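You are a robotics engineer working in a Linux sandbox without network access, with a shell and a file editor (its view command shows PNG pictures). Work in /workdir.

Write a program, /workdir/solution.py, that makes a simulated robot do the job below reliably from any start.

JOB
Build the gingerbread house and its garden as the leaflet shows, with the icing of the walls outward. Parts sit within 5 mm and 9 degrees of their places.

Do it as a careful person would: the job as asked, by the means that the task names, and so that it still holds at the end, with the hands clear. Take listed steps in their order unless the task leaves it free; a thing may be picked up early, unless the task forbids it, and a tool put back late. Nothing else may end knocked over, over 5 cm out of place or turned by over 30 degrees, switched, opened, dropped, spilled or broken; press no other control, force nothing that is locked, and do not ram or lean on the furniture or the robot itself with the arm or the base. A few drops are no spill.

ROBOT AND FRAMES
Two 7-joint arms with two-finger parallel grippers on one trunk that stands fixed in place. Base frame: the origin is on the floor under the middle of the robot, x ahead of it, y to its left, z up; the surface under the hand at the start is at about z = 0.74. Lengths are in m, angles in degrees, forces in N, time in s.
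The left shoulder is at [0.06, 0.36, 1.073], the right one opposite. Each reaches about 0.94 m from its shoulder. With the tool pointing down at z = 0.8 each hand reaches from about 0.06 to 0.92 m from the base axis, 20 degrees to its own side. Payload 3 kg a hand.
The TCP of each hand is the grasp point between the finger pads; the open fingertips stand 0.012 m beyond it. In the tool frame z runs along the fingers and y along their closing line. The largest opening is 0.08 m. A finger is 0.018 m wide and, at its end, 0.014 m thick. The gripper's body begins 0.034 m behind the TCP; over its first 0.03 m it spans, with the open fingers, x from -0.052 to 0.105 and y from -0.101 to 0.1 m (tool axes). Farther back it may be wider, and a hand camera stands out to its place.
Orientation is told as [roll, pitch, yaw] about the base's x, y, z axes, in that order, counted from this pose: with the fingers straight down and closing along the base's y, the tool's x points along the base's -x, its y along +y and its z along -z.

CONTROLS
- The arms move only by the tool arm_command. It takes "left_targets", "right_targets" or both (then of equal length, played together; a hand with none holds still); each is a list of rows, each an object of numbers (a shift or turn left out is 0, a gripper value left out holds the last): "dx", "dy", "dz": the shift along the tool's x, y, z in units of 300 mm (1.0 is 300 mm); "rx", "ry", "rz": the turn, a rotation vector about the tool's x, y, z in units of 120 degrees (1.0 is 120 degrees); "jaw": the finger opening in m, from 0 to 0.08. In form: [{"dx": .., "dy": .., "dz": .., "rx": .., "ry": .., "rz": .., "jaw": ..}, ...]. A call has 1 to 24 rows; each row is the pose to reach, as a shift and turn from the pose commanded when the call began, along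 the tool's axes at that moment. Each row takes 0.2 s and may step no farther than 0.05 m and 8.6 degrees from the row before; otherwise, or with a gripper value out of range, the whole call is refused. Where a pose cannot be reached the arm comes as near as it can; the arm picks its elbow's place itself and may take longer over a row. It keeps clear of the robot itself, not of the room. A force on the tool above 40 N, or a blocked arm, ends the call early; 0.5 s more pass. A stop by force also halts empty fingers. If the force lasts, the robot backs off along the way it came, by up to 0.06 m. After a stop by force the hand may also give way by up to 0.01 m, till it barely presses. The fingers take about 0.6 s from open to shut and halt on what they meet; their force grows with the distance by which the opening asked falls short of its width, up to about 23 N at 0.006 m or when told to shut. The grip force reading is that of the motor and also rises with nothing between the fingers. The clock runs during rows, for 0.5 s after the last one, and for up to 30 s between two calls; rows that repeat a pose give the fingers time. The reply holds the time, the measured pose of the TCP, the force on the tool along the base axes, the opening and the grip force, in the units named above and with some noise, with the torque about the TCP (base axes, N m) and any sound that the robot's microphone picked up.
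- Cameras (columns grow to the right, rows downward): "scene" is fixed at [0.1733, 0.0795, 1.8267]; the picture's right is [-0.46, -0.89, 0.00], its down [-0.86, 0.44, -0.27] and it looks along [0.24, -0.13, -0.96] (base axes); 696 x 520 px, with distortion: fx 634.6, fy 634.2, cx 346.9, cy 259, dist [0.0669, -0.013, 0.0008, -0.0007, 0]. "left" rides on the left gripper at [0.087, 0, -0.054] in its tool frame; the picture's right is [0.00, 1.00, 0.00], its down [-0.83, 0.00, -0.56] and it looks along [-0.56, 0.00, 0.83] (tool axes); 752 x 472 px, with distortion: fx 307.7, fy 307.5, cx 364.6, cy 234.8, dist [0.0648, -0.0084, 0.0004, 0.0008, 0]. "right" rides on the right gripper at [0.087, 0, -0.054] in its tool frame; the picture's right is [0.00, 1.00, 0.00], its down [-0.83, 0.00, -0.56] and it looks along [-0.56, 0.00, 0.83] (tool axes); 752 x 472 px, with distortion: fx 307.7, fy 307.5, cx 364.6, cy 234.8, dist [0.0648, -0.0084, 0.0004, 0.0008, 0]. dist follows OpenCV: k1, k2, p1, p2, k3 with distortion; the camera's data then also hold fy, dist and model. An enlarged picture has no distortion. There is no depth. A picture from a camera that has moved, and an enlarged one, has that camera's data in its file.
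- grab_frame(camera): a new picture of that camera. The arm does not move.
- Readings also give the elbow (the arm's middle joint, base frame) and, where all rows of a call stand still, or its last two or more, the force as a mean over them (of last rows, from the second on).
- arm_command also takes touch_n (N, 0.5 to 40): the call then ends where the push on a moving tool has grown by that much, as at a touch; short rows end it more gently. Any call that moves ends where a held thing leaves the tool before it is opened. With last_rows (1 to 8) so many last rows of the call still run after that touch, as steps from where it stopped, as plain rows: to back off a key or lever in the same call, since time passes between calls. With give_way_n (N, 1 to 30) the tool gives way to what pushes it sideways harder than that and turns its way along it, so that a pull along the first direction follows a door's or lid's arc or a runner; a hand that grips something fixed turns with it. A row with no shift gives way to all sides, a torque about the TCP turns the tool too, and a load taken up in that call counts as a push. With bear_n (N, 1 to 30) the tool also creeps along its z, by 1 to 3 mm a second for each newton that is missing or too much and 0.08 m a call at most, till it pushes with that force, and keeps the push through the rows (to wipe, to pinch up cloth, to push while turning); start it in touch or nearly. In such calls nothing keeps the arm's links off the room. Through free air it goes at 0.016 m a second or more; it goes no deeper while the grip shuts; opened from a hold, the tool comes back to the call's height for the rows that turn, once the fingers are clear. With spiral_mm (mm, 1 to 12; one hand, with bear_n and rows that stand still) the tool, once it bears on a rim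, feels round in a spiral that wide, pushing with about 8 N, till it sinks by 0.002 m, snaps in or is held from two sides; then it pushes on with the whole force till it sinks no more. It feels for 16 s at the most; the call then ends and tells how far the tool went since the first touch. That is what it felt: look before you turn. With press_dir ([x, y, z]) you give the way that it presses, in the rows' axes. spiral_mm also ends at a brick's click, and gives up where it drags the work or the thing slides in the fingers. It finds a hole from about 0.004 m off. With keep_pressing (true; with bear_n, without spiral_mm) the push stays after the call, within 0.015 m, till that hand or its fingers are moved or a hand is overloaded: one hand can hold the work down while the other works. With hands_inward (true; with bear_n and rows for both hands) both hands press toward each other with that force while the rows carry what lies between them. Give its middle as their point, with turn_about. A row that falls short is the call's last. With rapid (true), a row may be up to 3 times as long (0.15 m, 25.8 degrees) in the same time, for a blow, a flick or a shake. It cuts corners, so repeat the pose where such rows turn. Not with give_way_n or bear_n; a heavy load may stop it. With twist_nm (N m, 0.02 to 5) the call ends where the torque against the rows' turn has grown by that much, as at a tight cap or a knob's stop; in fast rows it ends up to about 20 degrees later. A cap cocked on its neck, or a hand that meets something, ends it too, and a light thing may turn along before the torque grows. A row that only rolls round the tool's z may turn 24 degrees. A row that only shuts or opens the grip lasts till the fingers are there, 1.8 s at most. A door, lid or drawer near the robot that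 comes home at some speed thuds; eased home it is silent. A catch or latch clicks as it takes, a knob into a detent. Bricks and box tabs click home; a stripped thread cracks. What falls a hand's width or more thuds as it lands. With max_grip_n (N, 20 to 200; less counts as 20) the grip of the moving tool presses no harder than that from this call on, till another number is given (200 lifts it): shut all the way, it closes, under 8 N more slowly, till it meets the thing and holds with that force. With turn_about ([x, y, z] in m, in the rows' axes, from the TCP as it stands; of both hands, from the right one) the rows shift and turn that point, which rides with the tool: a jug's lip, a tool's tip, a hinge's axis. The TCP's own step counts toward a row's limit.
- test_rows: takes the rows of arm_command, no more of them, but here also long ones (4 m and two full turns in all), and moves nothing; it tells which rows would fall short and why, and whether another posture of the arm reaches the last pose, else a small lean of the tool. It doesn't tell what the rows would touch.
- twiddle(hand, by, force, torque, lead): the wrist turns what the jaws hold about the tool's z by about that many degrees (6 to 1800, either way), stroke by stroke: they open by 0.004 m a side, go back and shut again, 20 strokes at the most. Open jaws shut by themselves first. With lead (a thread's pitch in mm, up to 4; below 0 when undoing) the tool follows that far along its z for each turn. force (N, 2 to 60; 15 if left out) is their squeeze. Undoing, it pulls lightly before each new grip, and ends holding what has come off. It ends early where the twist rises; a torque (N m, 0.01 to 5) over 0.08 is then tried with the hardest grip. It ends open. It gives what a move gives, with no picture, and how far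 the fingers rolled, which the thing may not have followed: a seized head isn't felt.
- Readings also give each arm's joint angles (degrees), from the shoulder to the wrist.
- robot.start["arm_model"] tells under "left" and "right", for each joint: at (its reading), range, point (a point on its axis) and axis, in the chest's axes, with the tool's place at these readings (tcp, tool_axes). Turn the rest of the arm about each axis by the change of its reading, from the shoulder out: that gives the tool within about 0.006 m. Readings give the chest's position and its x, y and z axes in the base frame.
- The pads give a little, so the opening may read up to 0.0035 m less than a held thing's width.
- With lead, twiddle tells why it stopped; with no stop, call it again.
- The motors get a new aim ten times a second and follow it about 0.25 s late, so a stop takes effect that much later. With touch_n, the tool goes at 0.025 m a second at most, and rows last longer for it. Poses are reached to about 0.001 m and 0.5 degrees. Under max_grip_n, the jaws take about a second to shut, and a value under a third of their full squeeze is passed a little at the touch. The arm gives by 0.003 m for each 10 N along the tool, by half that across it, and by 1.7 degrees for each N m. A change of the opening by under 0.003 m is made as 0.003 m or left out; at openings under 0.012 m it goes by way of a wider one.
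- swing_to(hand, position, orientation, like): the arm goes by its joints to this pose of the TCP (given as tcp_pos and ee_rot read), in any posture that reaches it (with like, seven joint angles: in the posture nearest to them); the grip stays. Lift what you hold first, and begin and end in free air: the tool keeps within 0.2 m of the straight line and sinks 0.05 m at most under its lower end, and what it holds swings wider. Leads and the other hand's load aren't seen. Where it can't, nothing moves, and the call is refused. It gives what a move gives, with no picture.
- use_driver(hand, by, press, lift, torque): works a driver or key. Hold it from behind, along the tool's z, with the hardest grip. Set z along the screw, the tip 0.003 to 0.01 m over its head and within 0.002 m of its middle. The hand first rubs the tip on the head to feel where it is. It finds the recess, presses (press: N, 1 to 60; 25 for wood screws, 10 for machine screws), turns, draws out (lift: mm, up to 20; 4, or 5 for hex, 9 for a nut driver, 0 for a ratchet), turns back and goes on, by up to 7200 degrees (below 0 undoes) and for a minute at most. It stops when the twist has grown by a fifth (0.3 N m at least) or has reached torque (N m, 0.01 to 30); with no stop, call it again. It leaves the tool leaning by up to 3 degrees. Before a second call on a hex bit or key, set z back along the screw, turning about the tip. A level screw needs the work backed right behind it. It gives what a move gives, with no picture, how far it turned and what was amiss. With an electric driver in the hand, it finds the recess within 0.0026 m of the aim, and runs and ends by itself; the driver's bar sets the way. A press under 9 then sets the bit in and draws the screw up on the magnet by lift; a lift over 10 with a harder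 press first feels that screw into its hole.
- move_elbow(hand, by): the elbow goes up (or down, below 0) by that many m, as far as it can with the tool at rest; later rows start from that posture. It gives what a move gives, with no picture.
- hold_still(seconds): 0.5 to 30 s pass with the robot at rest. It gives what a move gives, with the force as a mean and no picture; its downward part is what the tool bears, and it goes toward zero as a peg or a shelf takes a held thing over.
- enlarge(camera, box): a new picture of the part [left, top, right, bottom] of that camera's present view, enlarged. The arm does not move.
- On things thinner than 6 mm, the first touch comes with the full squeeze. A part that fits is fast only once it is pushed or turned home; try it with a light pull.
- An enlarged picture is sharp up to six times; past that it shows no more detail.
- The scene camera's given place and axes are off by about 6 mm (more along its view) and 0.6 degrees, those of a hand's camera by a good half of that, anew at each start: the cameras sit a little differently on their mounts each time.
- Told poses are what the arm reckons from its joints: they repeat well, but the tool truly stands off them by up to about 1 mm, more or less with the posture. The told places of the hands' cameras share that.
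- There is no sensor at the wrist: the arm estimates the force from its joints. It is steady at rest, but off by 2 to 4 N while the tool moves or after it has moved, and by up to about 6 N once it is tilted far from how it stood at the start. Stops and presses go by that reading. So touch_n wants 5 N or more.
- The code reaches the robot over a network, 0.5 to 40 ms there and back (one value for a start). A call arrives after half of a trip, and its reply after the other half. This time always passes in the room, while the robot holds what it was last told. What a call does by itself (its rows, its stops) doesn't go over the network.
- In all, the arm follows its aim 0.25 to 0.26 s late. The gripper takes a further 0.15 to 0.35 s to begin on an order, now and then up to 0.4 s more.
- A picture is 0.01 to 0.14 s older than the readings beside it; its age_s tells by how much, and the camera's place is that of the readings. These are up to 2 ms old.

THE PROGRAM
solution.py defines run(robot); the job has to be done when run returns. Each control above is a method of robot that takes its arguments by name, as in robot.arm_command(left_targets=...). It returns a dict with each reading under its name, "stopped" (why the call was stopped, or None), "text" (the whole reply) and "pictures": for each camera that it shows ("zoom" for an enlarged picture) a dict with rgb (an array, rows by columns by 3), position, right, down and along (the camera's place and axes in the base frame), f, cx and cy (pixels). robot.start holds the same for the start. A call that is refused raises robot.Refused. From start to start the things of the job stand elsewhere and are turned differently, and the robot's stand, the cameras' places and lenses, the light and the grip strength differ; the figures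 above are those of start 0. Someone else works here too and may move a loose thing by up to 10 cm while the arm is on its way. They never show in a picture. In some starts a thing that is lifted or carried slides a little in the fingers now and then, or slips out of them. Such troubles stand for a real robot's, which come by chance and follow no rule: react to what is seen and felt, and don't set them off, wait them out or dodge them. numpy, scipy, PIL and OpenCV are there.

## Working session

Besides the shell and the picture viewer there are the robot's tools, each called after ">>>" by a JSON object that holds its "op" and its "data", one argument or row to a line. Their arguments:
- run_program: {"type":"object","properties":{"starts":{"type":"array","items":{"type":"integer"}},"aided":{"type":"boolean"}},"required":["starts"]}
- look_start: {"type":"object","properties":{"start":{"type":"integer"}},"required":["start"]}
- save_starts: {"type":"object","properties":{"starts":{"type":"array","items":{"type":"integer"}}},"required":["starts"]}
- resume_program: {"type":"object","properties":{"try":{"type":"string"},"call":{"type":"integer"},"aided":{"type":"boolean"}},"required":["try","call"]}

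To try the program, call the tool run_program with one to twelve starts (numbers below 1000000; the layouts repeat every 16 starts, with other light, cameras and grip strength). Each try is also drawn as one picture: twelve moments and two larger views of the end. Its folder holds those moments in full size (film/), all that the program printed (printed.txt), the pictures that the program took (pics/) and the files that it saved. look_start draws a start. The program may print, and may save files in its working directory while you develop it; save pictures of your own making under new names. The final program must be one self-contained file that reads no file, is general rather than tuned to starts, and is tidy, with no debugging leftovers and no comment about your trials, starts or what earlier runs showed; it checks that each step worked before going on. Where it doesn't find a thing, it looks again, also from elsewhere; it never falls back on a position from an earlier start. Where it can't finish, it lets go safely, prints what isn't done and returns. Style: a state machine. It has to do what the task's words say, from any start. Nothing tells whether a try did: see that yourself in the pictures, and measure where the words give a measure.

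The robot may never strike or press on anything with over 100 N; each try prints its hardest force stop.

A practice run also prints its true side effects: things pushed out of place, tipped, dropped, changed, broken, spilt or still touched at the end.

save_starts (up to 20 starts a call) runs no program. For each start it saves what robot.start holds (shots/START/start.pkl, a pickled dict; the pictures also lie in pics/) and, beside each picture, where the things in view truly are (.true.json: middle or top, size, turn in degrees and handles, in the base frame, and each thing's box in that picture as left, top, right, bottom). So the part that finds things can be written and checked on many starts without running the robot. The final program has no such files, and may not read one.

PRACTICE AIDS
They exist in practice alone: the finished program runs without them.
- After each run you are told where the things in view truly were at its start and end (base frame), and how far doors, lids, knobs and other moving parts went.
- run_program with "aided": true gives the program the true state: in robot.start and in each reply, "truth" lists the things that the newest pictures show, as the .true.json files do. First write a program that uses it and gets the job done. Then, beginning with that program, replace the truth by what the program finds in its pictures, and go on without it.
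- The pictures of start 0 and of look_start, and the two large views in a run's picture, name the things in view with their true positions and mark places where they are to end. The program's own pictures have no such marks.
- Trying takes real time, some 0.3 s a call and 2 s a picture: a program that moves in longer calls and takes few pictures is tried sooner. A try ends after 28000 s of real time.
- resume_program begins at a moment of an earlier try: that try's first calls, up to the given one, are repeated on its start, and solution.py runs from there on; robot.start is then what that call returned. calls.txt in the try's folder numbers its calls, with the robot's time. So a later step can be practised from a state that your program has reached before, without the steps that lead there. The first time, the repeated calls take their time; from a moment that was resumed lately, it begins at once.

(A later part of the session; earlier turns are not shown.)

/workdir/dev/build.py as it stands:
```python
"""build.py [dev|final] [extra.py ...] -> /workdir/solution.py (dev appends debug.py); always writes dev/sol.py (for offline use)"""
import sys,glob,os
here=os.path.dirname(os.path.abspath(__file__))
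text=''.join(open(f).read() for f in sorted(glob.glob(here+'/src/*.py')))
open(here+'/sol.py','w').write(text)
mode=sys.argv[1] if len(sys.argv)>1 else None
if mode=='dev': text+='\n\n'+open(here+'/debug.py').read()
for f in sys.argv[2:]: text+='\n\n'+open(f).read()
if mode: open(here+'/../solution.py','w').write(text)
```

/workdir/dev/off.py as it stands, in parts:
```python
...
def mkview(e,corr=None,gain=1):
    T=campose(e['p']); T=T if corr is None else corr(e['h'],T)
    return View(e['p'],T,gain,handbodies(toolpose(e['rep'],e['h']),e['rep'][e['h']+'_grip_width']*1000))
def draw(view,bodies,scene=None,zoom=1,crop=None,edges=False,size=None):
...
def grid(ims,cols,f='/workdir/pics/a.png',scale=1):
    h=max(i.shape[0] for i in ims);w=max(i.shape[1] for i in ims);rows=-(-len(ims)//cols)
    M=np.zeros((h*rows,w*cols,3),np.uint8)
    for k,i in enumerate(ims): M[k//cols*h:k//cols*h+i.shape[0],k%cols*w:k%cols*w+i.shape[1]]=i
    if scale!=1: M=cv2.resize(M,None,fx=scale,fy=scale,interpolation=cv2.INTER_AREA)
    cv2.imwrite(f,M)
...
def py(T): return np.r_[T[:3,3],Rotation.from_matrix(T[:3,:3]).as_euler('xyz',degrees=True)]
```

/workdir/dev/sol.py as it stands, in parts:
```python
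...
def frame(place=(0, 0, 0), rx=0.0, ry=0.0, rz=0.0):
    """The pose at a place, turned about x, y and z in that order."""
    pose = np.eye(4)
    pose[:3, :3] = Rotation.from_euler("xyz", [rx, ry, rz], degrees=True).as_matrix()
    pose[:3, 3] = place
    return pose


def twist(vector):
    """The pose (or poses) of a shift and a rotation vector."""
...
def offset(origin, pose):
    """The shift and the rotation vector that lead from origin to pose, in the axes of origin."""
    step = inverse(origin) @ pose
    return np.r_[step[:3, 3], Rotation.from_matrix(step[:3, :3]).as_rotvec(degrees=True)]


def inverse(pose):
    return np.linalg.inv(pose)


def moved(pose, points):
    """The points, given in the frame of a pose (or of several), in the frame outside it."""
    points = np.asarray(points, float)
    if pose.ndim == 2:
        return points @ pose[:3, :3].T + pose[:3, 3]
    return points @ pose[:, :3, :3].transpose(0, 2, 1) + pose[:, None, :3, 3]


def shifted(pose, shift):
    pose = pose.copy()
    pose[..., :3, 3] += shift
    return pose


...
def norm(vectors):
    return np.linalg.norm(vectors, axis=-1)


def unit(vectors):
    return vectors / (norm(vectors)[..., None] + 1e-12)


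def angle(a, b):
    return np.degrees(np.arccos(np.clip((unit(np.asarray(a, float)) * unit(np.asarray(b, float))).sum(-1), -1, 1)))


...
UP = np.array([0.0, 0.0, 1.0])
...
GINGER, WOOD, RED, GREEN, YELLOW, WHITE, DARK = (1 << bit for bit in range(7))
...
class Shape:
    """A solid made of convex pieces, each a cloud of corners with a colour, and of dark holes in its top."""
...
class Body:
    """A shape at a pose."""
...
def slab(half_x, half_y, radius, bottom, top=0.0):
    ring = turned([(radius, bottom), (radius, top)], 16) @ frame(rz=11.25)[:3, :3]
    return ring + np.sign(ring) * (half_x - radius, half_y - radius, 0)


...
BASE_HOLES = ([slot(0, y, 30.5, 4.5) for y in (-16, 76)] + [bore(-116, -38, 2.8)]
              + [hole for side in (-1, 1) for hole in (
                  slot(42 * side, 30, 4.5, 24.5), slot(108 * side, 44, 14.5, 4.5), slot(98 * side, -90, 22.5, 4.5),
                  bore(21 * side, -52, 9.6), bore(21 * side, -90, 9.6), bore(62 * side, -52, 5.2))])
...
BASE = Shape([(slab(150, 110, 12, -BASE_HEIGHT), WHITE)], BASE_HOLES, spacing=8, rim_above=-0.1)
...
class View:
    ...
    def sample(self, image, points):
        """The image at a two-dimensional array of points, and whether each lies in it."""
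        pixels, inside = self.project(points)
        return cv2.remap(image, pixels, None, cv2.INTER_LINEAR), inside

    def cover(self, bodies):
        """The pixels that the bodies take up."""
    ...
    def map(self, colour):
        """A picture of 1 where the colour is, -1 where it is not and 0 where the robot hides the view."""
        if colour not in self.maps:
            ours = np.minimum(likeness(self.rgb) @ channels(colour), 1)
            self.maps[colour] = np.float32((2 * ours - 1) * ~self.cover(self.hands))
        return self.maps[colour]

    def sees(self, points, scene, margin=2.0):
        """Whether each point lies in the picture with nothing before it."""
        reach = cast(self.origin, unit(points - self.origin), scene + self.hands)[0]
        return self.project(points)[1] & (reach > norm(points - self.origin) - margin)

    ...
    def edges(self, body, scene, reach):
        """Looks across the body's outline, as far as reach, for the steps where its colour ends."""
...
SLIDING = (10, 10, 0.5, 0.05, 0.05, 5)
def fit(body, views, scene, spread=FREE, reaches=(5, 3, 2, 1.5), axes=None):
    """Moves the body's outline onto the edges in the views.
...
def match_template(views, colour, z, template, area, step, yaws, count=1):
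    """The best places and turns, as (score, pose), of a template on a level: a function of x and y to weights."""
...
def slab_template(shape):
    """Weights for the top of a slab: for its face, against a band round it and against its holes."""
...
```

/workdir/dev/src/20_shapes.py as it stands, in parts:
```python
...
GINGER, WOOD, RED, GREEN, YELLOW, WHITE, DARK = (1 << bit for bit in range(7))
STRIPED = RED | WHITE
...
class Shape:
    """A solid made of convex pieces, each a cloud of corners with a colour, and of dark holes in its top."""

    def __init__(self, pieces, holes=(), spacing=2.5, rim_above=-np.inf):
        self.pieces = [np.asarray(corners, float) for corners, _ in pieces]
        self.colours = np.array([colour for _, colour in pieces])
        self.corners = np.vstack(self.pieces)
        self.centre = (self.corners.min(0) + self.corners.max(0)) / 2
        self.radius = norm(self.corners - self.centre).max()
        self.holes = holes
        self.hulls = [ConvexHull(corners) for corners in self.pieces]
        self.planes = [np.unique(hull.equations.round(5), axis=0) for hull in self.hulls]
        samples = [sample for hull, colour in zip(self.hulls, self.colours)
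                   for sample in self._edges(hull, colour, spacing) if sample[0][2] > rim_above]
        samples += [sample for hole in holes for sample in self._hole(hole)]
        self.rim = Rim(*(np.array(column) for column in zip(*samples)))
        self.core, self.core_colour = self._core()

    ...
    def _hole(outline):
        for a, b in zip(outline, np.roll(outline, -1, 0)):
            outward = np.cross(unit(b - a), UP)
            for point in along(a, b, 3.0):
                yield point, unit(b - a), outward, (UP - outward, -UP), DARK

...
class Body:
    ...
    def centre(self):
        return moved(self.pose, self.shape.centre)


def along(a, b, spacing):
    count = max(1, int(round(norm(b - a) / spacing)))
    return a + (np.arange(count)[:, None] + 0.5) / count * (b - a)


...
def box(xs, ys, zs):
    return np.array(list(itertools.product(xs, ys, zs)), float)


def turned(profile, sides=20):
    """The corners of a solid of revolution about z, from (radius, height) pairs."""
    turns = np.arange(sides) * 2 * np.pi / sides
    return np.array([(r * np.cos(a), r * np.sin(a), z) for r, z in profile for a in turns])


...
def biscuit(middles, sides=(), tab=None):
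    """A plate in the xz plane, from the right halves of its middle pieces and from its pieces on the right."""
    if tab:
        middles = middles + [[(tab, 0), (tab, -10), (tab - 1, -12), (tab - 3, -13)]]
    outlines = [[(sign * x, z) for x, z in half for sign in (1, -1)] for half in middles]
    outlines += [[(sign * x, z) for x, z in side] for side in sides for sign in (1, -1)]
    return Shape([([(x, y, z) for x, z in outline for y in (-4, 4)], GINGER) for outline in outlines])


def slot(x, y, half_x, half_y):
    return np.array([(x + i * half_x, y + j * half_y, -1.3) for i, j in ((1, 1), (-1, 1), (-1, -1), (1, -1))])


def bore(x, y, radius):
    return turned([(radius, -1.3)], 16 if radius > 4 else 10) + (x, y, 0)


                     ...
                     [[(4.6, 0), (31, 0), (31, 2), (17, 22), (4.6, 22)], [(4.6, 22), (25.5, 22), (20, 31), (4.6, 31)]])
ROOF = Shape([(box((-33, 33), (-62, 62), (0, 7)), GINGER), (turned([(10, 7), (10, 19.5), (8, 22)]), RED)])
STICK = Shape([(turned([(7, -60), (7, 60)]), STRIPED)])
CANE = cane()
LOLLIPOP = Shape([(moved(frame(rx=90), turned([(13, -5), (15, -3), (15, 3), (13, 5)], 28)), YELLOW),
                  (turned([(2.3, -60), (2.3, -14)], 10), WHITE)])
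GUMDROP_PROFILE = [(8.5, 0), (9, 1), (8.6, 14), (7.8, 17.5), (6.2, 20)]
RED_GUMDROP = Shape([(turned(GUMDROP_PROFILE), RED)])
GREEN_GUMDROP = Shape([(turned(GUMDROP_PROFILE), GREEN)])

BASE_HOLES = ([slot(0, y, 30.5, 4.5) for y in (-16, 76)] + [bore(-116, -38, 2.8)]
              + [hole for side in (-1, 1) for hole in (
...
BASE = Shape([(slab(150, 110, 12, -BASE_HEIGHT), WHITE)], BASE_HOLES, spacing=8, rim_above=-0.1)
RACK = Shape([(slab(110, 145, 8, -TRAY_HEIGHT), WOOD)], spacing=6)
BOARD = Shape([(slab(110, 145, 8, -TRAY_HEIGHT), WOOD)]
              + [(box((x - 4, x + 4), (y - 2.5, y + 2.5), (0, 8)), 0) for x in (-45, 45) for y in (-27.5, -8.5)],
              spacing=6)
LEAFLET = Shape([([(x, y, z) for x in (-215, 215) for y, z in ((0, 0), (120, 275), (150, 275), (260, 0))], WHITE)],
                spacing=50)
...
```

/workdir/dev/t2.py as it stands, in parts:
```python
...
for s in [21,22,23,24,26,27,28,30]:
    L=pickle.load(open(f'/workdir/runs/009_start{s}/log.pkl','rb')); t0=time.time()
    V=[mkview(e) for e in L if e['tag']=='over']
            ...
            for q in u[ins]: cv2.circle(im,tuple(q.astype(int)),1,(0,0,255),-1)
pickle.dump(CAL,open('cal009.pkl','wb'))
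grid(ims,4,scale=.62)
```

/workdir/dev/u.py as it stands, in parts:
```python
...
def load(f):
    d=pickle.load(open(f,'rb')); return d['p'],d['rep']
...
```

View /workdir/pics/a.png

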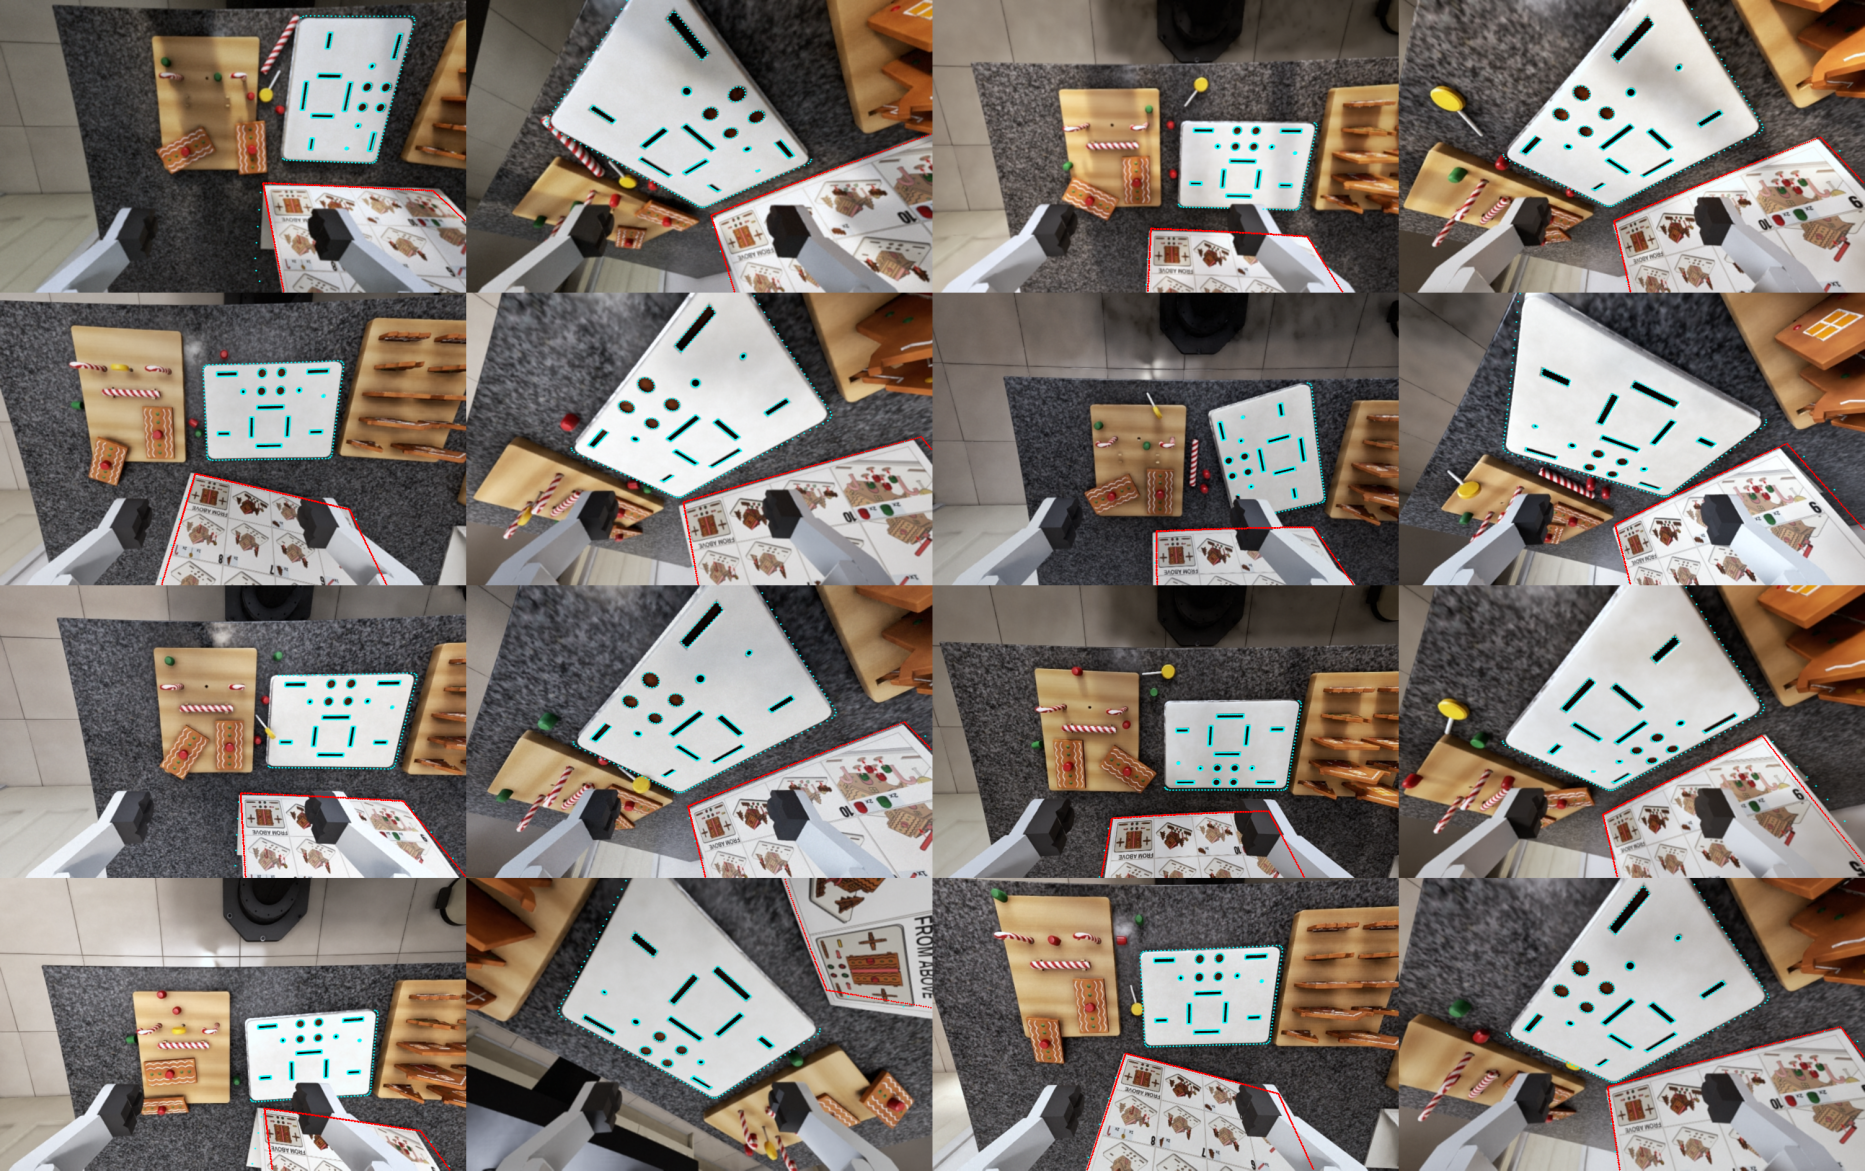

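```bash
cd /workdir/dev; cat > t3.py <<'E'
from off import *
import sol
CAL=pickle.load(open('cal009.pkl','rb'))
HO=Shape([(slab(147,107,12,-20),WHITE)],BASE_HOLES,spacing=8,rim_above=5)
rows=[]
for s in CAL:
    M,S,B,G=CAL[s]; L=pickle.load(open(f'/workdir/runs/009_start{s}/log.pkl','rb'))
    corr=lambda h,T: shifted(T@M[int(h=='right')],S[int(h=='right')])
    for e in L:
        if e['tag']!='cal': continue
        v=mkview(e,corr,G[e['h']]); f=fit(Body(HO,B),[v],[],(2,2,2,.3,.3,.3),(3,2,1.5))
        E=v.edges(Body(BASE,f.pose),[],6)
        o=moved(inverse(f.pose),v.origin); q=moved(inverse(f.pose),E.seen); d=q-o
        hit=o+d*((E.point[:,2]-o[2])/d[:,2])[:,None]
        idx=[np.argmin(norm(BASE.rim.point-p)) for p in E.point]; out=unit(BASE.rim.outward[idx]*(1,1,0))
        rows.append(np.c_[E.point,((hit-E.point)*out).sum(1),(d*out).sum(1)/-d[:,2],out[:,:2],np.full(len(d),E.pixel)])
R=np.vstack(rows); rim=R[:,2]>-.5
for lo,hi in((-2,-1),(-1,-.6),(-.6,-.2),(-.2,.2),(.2,.6),(.6,1),(1,1.5),(1.5,3)):
    m=(R[:,4]>lo)&(R[:,4]<=hi)
    print(lo,hi,'outline',(m&rim).sum(),np.percentile(R[m&rim,3],[20,50,80]) if (m&rim).any() else '','holes',(m&~rim).sum(),np.percentile(R[m&~rim,3],[20,50,80]) if (m&~rim).any() else '')
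for nm,m in (('x',np.abs(R[:,5])>.99),('y',np.abs(R[:,6])>.99),('corner',np.abs(R[:,5]*R[:,6])>.4)): print(nm,np.median(R[m&rim,3]))
for h in BASE_HOLES:
    c=h.mean(0); m=~rim&(np.abs(R[:,:2]-c[:2])<np.ptp(h[:,:2],axis=0)/2+1).all(1)&(np.abs(R[:,3])<1.5)&(np.abs(R[:,4])<.8)
    A=np.c_[R[m,5:7],np.abs(R[m,5:7])**2]; print(c[:2],np.linalg.lstsq(A,R[m,3],rcond=None)[0])
E
python t3.py
```

```text
-2 -1 outline 0  holes 33 [-1.49 -1.35 -0.91]
-1 -0.6 outline 0  holes 2957 [-0.93 -0.56 -0.25]
-0.6 -0.2 outline 0  holes 6515 [-0.44 -0.21  0.02]
-0.2 0.2 outline 1410 [-3.05 -2.58 -1.03] holes 9511 [-0.38 -0.17  0.03]
0.2 0.6 outline 3357 [-3.69 -3.46 -3.24] holes 6736 [-0.4  -0.18  0.03]
0.6 1 outline 1122 [-5.49 -3.86 -3.45] holes 3581 [-0.39 -0.2  -0.02]
1 1.5 outline 2429 [-4.12 -3.68 -2.99] holes 972 [-0.25 -0.08  0.1 ]
1.5 3 outline 111 [-5.68 -4.29 -3.51] holes 1 [1.04 1.04 1.04]
x -3.3955497854353784
y -3.4159655869088694
corner -5.975864749411434
[  0. -16.] [-0.01  0.01 -0.05 -0.37]
[ 0. 76.] [-0.04  0.05 -0.08 -0.29]
[-116.  -38.] [-0.04 -0.03  0.02  0.01]
[-42.  30.] [-0.05  0.06 -0.31 -0.1 ]
[-108.   44.] [-0.02  0.06 -0.03 -0.33]
[-98. -90.] [-0.03  0.   -0.06 -0.3 ]
[-21. -52.] [-0.03 -0.02  0.09  0.07]
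[-21. -90.] [-0.02 -0.05  0.05  0.1 ]
[-62. -52.] [-0.04 -0.02 -0.13 -0.16]
[42. 30.] [ 0.02  0.09 -0.31 -0.08]
[108.  44.] [ 0.08  0.07 -0.   -0.32]
[ 98. -90.] [-0.03 -0.03 -0.08 -0.29]
[ 21. -52.] [ 0.01 -0.02  0.07  0.07]
[ 21. -90.] [-0.01 -0.05  0.08  0.11]
[ 62. -52.] [ 0.05 -0.04 -0.13 -0.15]
```

```bash
cd /workdir/dev; python - <<'E'
p='src/20_shapes.py'; t=open(p).read()
t=t.replace("(UP - outward, -UP), DARK","(UP - 1.5 * outward, -UP), DARK")
a=t.index("BASE_HOLES = "); b=t.index("RACK = Shape")
t=t[:a]+'''BASE_HOLES = ([slot(0, y, 30.5, 4.25) for y in (-16, 76)] + [bore(-116, -38, 2.8)]
              + [hole for side in (-1, 1) for hole in (
                  slot(42 * side, 30, 4.25, 24.5), slot(108 * side, 44, 14.5, 4.25), slot(98 * side, -90, 22.5, 4.25),
                  bore(21 * side, -52, 9.7), bore(21 * side, -90, 9.7), bore(62 * side, -52, 5.1))])
BASE_HEIGHT, TRAY_HEIGHT = 20.0, 18.0
BASE = Shape([(slab(146.8, 106.8, 15, -BASE_HEIGHT), WHITE), (slab(150, 110, 15, -BASE_HEIGHT, -15), WHITE)],
             BASE_HOLES, spacing=8, rim_above=-0.1)
'''+t[b:]
t=t.replace("for x in (-215, 215)","for x in (-230, 230)")
open(p,'w').write(t)
E
cat > src/35_search.py <<'E'


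class Search:
    """Looks for loose things in views of a scene, by where their colours agree in all of the views."""

    TURNS = twist(np.c_[np.zeros((2500, 3)), Rotation.random(2500, 0).as_rotvec(degrees=True)])

    def __init__(self, shape, views, scene, table):
        self.shape, self.views, self.scene, self.table = shape, views, scene, table
        self.random = np.random.default_rng(0)
        self.maps = {colour: [view.map(colour) * ~view.cover([body for body in scene if (body.shape.colours & colour).any()])
                              for view in views] for colour in set(shape.colours) | {self.mark}}

    @property
    def mark(self):
        """The colour by which the thing is first seen."""
        return RED if self.shape.colours[0] == STRIPED else self.shape.colours[0]

    def seeds(self, area, count):
        """Points in the area where something of the thing's colour seems to be."""
        step = 4.0
        zs, ys, xs = np.arange(self.table + 3, self.table + 80, step), np.arange(*area[1], step), np.arange(*area[0], step)
        points = np.stack(np.meshgrid(zs, ys, xs, indexing="ij")[::-1], -1)
        votes = np.zeros(points.shape[:3], np.float32)
        for view, image in zip(self.views, self.maps[self.mark]):
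            if self.shape.colours[0] == STRIPED:
                image = cv2.morphologyEx(image, cv2.MORPH_CLOSE, np.ones((int(view.focus[0] / 30),) * 2))
            votes += np.maximum(view.sample(image, points.reshape(-1, len(xs), 3))[0], -0.5).reshape(votes.shape)
        votes = ndimage.gaussian_filter(np.maximum(votes - 0.8, 0), min(self.shape.radius / 3, 9) / step)
        seeds = []
        while len(seeds) < count and votes.max() > 0.03:
            seeds.append(points.reshape(-1, 3)[np.argmax(votes)])
            votes[norm(points - seeds[-1]) < min(1.1 * self.shape.radius, 30)] = 0
        return seeds

    def agreement(self, poses, weights):
        """For each pose: how well the thing would lie within its colours in the views, and above the table."""
        total = 0.0
        for colour in set(self.shape.colours):
            points = moved(poses, self.shape.core[self.shape.core_colour == colour][::2])
            values = sum(weight * view.sample(image, points)[0]
                         for view, image, weight in zip(self.views, self.maps[colour], weights) if weight)
            total += np.where(points[..., 2] < self.table - 1, -1, values / weights.sum()).mean(1)
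        return total / len(set(self.shape.colours))

    def guesses(self, seed):
        """Some different poses near the seed that agree well with the views."""
        weights = np.array([view.sees(seed + box((-5, 5), (-5, 5), (3,)), self.scene, 8).mean() for view in self.views])
        if np.count_nonzero(weights) < 2:
            return []
        anchor = frame(-self.shape.pieces[0].mean(0))
        poses = frame(seed) @ self.TURNS
        ranked, starts = poses[np.argsort(-self.agreement(poses @ anchor, weights))], []
        for pose in ranked[:300]:
            if len(starts) < 4 and all(difference(self.shape, pose, other)[1] > 35 for other in starts):
                starts.append(pose)
        guesses = []
        for pose in starts:
            spread = np.r_[np.ptp(self.shape.pieces[0], axis=0) / 7 + 2, 10, 10, 10]
            for _ in range(7):
                steps = self.random.normal(size=(120, 6)) * spread
                scores = self.agreement(pose @ twist(steps) @ anchor, weights)
                best = np.argsort(-scores)[:15]
                pose, spread = pose @ twist(steps[best].mean(0)), 0.4 * spread + 0.6 * steps[best].std(0)
            guesses.append((scores[best].mean(), pose @ anchor))
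        return guesses

    def fits(self, area, count=6):
        """The fits of the shape in the area, the best first."""
        guesses = [guess for seed in self.seeds(area, count) for guess in self.guesses(seed)]
        guesses.sort(key=lambda guess: -guess[0])
        fits = [(score, fit(Body(self.shape, pose), self.views, self.scene, reaches=(6, 4, 2.5, 1.5)))
                for score, pose in guesses[:2 * count] if score > max(0.1, guesses[0][0] - 0.45)]
        fits.sort(key=lambda pair: -pair[1].quality - 0.5 * pair[0])
        return [found for _, found in fits]
E
python - <<'E'
p='/workdir/dev/src/20_shapes.py'; t=open(p).read()
t=t.replace('''    """A solid made of convex pieces, each a cloud of corners with a colour, and of dark holes in its top."""

    def __init__(self, pieces, holes=(), spacing=2.5, rim_above=-np.inf):''','''    """A solid made of convex pieces, each a cloud of corners with a colour, and of dark holes in its top.

    It looks the same after each of spins equal turns about its z.
    """

    def __init__(self, pieces, holes=(), spins=1, spacing=2.5, rim_above=-np.inf):''')
t=t.replace("        self.holes = holes\n","        self.holes = holes\n        self.spins = np.array([frame(rz=360 * k / spins) for k in range(spins)])\n")
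t=t.replace('''def along(a, b''','''def difference(shape, pose, other):
    """How far the shape's middle is shifted between two poses, and the least angle by which it is turned."""
    shift = norm(moved(pose, shape.centre) - moved(other, shape.centre))
    if len(shape.spins) > 2:
        turn = angle(pose[:3, 2], other[:3, 2])
        return shift, min(turn, 180 - turn) if shape is STICK else turn
    return shift, min(norm(offset(pose @ spin, other)[3:]) for spin in shape.spins)


def along(a, b''')
t=t.replace("for y in (-4, 4)], GINGER) for outline in outlines])","for y in (-4, 4)], GINGER) for outline in outlines], spins=2)")
t=t.replace("(8, 22)]), RED)])","(8, 22)]), RED)],\n             spins=2)")
t=t.replace("STRIPED)])\nCANE","STRIPED)], spins=24)\nCANE").replace("10), WHITE)])","10), WHITE)], spins=2)")
t=t.replace("PROFILE), RED)])","PROFILE), RED)], spins=24)").replace("PROFILE), GREEN)])","PROFILE), GREEN)], spins=24)")
open(p,'w').write(t)
E
cat > t4.py <<'E'
from off import *
CAL=pickle.load(open('cal009.pkl','rb')); ims=[]
for s in CAL:
    M,S,B,G=CAL[s]; L=pickle.load(open(f'/workdir/runs/009_start{s}/log.pkl','rb')); t0=time.time()
    corr=lambda h,T: shifted(T@M[int(h=='right')],S[int(h=='right')])
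    mk=lambda *tags: [mkview(e,corr,G[e['h']]) for e in L if e['tag'] in tags]
    tr=match_template(mk('over'),WOOD|GINGER,758,slab_template(RACK),((150,950),(-750,750)),4,range(-180,0,3),2)
    tr=sorted([p for _,p in tr],key=lambda p:p[1,3]); V=mk('board')
    scene=[Body(BASE,B),Body(RACK,tr[1])]
    f=fit(Body(BOARD,tr[0]),V,scene,SLIDING,(10,5,3)); board=Body(BOARD,f.pose); scene.append(board); print(s,'board',round(f.quality,2),py(f.pose))
    T=[t for t in L[-2]['truth']]; c=board.pose[:3,3]; area=((c[0]-260,c[0]+240),(c[1]-230,c[1]+260))
    for x in(-80,56):
        f=fit(Body(CANE,board.pose@frame((x,-65,0))),V,scene); scene.append(Body(CANE,f.pose)); print('  cane %.2f'%f.quality,py(inverse(board.pose)@f.pose))
    for nm in 'ROOF ROOF STICK LOLLIPOP RED_GUMDROP RED_GUMDROP GREEN_GUMDROP GREEN_GUMDROP'.split():
        sh=globals()[nm]; t1=time.time(); F=Search(sh,V,scene,740).fits(area,4)
        if not F: print('  ',nm,'none'); continue
        b=Body(sh,F[0].pose); scene.append(b)
        tt=[t for t in T if norm(np.array(t['centre'])*1000-b.centre)<20]
        print('  ',nm,'%.1fs'%(time.time()-t1),np.array([f.quality for f in F[:5]]),b.centre.round(),'tilt %.0f'%angle(b.pose[:3,2],UP),[(b.centre-np.array(t['centre'])*1000,t['tilt']) for t in tt])
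    ims.append(draw(V[0],scene[2:],scene,1.3)[40:-40,150:-180])
grid(ims,3)
E
python build.py; python t4.py
```

```text
21 board 0.74 [ 445.25 -265.62  759.47    0.03    0.    -89.94]
  cane 0.71 [-76.31 -67.22  -1.6   -0.94  -2.47  -2.31]
  cane 0.65 [ 67.31 -69.52  -1.26  -4.39 -10.62   0.48]
   ROOF 0.7s [0.5  0.46 0.32 0.21 0.22] [ 540. -317.  772.] tilt 30 [(array([-0.27,  0.12,  2.79]), 0)]
   ROOF 0.5s [0.32 0.19 0.21 0.22 0.34] [ 533. -168.  774.] tilt 68 [(array([-2.02, -3.9 ,  5.16]), 0)]
   STICK 0.6s [0.95 0.96 0.96 0.95 0.93] [ 316. -112.  749.] tilt 90 [(array([-0.23, -0.38,  1.53]), 12)]
   LOLLIPOP 0.7s [0.92 0.92 0.92 0.91 0.93] [ 394. -123.  747.] tilt 90 []
   RED_GUMDROP 0.4s [0.92 0.92 0.92 0.92 0.91] [ 447. -100.  752.] tilt 2 []
   RED_GUMDROP 0.4s [1.   1.   0.99 0.99 1.  ] [ 416. -170.  765.] tilt 179 []
   GREEN_GUMDROP 0.5s [0.99 0.98 0.99 0.98 0.98] [ 350. -349.  765.] tilt 178 []
   GREEN_GUMDROP 0.4s [0.99 0.99 0.98 0.99 0.98] [ 377. -242.  765.] tilt 179 []
22 board 0.71 [ 543.58 -324.61  758.52    0.     -0.01  -88.94]
  cane 0.72 [-76.1  -67.04  -1.4   -1.07  -3.68  -2.  ]
  cane 0.61 [ 62.84 -67.42  -0.08  -1.45  -6.41  -2.56]
   ROOF 0.7s [0.7  0.67 0.32 0.3  0.33] [ 615. -268.  764.] tilt 7 [(array([ 0.34,  3.53, -4.64]), 0)]
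   ROOF 0.5s [0.84 0.46 0.32 0.29 0.27] [ 663. -386.  771.] tilt 1 [(array([-0.49,  0.81,  2.13]), 0)]
   STICK 0.4s [0.78 0.49 0.45 0.47 0.38] [ 526. -324.  768.] tilt 94 [(array([-0.49,  0.65,  3.08]), 0)]
   LOLLIPOP 0.4s [0.54 0.47 0.39 0.4 ] [ 416. -147.  772.] tilt 28 []
   RED_GUMDROP 0.4s [0.93 0.93 0.91 0.82 0.82] [ 601. -181.  749.] tilt 177 []
   RED_GUMDROP 0.4s [0.86 0.85 0.84 0.83 0.82] [ 480. -189.  746.] tilt 178 []
   GREEN_GUMDROP 0.5s [0.99 0.96 0.95 0.96 0.94] [ 574. -431.  771.] tilt 2 []
   GREEN_GUMDROP 0.4s [1.   0.99 0.99 0.99 0.99] [ 442. -239.  769.] tilt 1 []
23 board 0.8 [ 440.06 -425.79  757.32   -0.02    0.01  -91.68]
  cane 0.81 [-72.08 -65.56  -1.89   0.32  -7.59  -0.73]
  cane 0.73 [ 60.79 -66.59   0.01  -1.03  -2.65  -0.51]
   ROOF 0.6s [0.63 0.6  0.29 0.27 0.26] [ 515. -377.  766.] tilt 20 [(array([ 0.82, -0.96, -3.41]), 0)]
   ROOF 0.5s [0.3  0.32 0.3  0.29 0.26] [ 589. -502.  767.] tilt 41 [(array([ 2.51,  1.82, -0.55]), 15)]
   STICK 0.6s [0.87 0.87 0.84 0.87 0.79] [ 422. -425.  764.] tilt 91 [(array([ 0.32,  0.29, -1.44]), 0)]
   LOLLIPOP 0.7s [0.6  0.6  0.6  0.6  0.59] [ 374. -446.  802.] tilt 91 []
   RED_GUMDROP 0.4s [0.88 0.84 0.82 0.79 0.77] [ 490. -297.  749.] tilt 93 []
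   RED_GUMDROP 0.4s [0.95 0.97 0.93 0.94 0.92] [ 342. -224.  749.] tilt 176 []
   GREEN_GUMDROP 0.5s [0.86 0.82 0.81 0.75 0.75] [ 450. -559.  747.] tilt 144 []
   GREEN_GUMDROP 0.4s [0.82 0.81 0.81 0.76 0.75] [ 518. -285.  748.] tilt 161 []
24 board 0.82 [ 597.49 -266.51  757.83    0.03    0.01  -89.85]
  cane 0.83 [-77.09 -66.83  -1.64  -0.92  -1.79  -1.23]
  cane 0.83 [ 60.23 -65.77  -0.35   0.13  -1.56   0.55]
   ROOF 0.7s [0.85 0.8  0.46 0.34 0.3 ] [ 671. -214.  770.] tilt 1 [(array([1.73, 1.84, 0.55]), 0)]
   ROOF 0.5s [0.47 0.46 0.37 0.32 0.34] [ 675. -333.  773.] tilt 46 [(array([-0.52,  2.91,  3.61]), 0)]
   STICK 0.5s [0.9  0.9  0.91 0.9  0.9 ] [ 596. -130.  748.] tilt 90 [(array([0.27, 0.92, 0.61]), 150)]
   LOLLIPOP 0.5s [0.9  0.89 0.6  0.67] [ 451. -232.  761.] tilt 57 []
   RED_GUMDROP 0.4s [0.96 0.95 0.94 0.94 0.93] [625. -98. 751.] tilt 1 []
   RED_GUMDROP 0.4s [0.98 0.98 0.98 0.97 0.96] [ 666. -101.  751.] tilt 1 []
   GREEN_GUMDROP 0.5s [1. 1. 1. 1. 1.] [ 500. -358.  769.] tilt 1 []
   GREEN_GUMDROP 0.5s [1.   1.   0.99 1.   0.99] [ 547. -248.  768.] tilt 1 []
26 board 0.76 [ 494.1  -265.5   757.16   -0.01   -0.    -89.95]
  cane 0.87 [-73.44 -65.69  -1.45   0.27  -5.43  -0.5 ]
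  cane 0.79 [ 60.35 -65.39   0.42   0.25  -1.96   0.54]
   ROOF 0.7s [0.89 0.83 0.4  0.31 0.28] [ 566. -213.  769.] tilt 0 [(array([-0.53, -0.25,  0.23]), 0)]
   ROOF 0.5s [0.42 0.34 0.29 0.28 0.26] [ 584. -323.  770.] tilt 43 [(array([-1.06, -1.35,  1.26]), 0)]
   STICK 0.5s [0.89 0.89 0.87 0.88 0.88] [ 476. -267.  764.] tilt 88 [(array([-0.87, -1.52, -1.12]), 0)]
   LOLLIPOP 0.6s [0.9  0.92 0.91 0.91 0.9 ] [ 518. -132.  761.] tilt 56 []
   RED_GUMDROP 0.4s [0.9  0.9  0.9  0.9  0.87] [ 459. -130.  745.] tilt 179 []
   RED_GUMDROP 0.4s [0.95 0.91 0.91 0.8  0.72] [ 556. -144.  751.] tilt 3 []
   GREEN_GUMDROP 0.5s [1.  1.  1.  0.9 0.9] [ 376. -341.  765.] tilt 179 []
   GREEN_GUMDROP 0.4s [0.9  0.9  0.9  0.9  0.89] [ 365. -109.  750.] tilt 6 []
27 board 0.75 [ 540.1  -375.86  757.65   -0.      0.01  -91.35]
  cane 0.81 [-74.69 -66.29  -0.35  -0.18  -4.55  -0.15]
  cane 0.72 [ 63.46 -66.5    0.19  -0.88  -7.02  -1.02]
   ROOF 0.6s [0.43 0.3  0.28 0.29 0.27] [ 612. -430.  770.] tilt 29 [(array([ 0.5 , -2.11,  1.1 ]), 0)]
   ROOF 0.3s [0.38 0.24 0.17 0.2  0.13] [ 625. -292.  776.] tilt 138 [(array([-0.28, -1.27,  7.03]), 0)]
   STICK 0.5s [0.83 0.83 0.83 0.83 0.82] [ 522. -374.  763.] tilt 91 [(array([ 0.15, -0.02, -2.33]), 0)]
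   LOLLIPOP 0.6s [0.87 0.88 0.9  0.82 0.9 ] [ 398. -220.  752.] tilt 99 []
   RED_GUMDROP 0.4s [1. 1. 1. 1. 1.] [ 398. -390.  770.] tilt 1 []
   RED_GUMDROP 0.4s [1. 1. 1. 1. 1.] [ 511. -292.  770.] tilt 1 []
   GREEN_GUMDROP 0.5s [0.91 0.87 0.83 0.79 0.69] [ 566. -507.  747.] tilt 89 []
   GREEN_GUMDROP 0.4s [0.88 0.85 0.83 0.85 0.83] [ 439. -230.  752.] tilt 176 []
28 board 0.83 [ 594.1  -314.74  756.95    0.01   -0.    -89.9 ]
  cane 0.83 [-71.06 -66.53  -1.99  -0.49  -8.6   -0.31]
  cane 0.73 [ 64.27 -66.67  -0.27  -0.84  -6.88   0.35]
   ROOF 0.6s [0.55 0.43 0.47 0.44 0.3 ] [ 647. -351.  769.] tilt 8 [(array([-0.51,  0.2 ,  0.19]), 0)]
   ROOF 0.4s [0.63 0.51 0.44 0.37 0.29] [ 744. -378.  764.] tilt 37 [(array([-3.43,  1.19, -2.85]), 27)]
   STICK 0.5s [0.87 0.88 0.86 0.85 0.83] [ 576. -314.  762.] tilt 89 [(array([-0.95,  1.3 , -2.55]), 0)]
   LOLLIPOP 0.6s [0.56 0.57 0.55 0.57 0.54] [ 528. -337.  802.] tilt 92 []
   RED_GUMDROP 0.4s [1. 1. 1. 1. 1.] [ 455. -357.  768.] tilt 0 []
   RED_GUMDROP 0.5s [1. 1. 1. 1. 1.] [ 491. -326.  764.] tilt 178 []
   GREEN_GUMDROP 0.5s [0.86 0.83 0.82 0.82 0.82] [ 678. -186.  746.] tilt 178 []
   GREEN_GUMDROP 0.4s [0.89 0.85 0.87 0.85 0.84] [ 566. -446.  746.] tilt 159 []
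30 board 0.8 [ 420.6  -422.83  757.22   -0.01   -0.    -89.23]
  cane 0.73 [-80.02 -65.72   0.81   0.27   2.62  -1.39]
  cane 0.73 [ 58.33 -65.96  -0.62   0.34   0.92   1.99]
   ROOF 0.6s [0.42 0.29 0.29 0.27 0.24] [ 492. -368.  764.] tilt 25 [(array([ 1.44,  0.78, -4.59]), 0)]
   ROOF 0.5s [0.93 0.33 0.21 0.24 0.14] [ 578. -482.  766.] tilt 14 [(array([ 1.24, -1.14, -0.63]), 14)]
   STICK 0.5s [0.86 0.85 0.88 0.65 0.57] [ 402. -422.  763.] tilt 91 [(array([ 0.41,  0.95, -2.11]), 0)]
   LOLLIPOP 0.6s [0.91 0.98 0.97 0.96 0.94] [ 479. -273.  745.] tilt 85 []
   RED_GUMDROP 0.4s [0.93 0.89 0.88 0.86 0.86] [ 351. -296.  750.] tilt 110 []
   RED_GUMDROP 0.4s [1. 1. 1. 1. 1.] [ 356. -429.  768.] tilt 1 []
   GREEN_GUMDROP 0.5s [0.98 0.97 0.97 0.97 0.97] [ 281. -515.  769.] tilt 2 []
   GREEN_GUMDROP 0.4s [0.94 0.93 0.93 0.93 0.91] [ 312. -257.  750.] tilt 3 []
```

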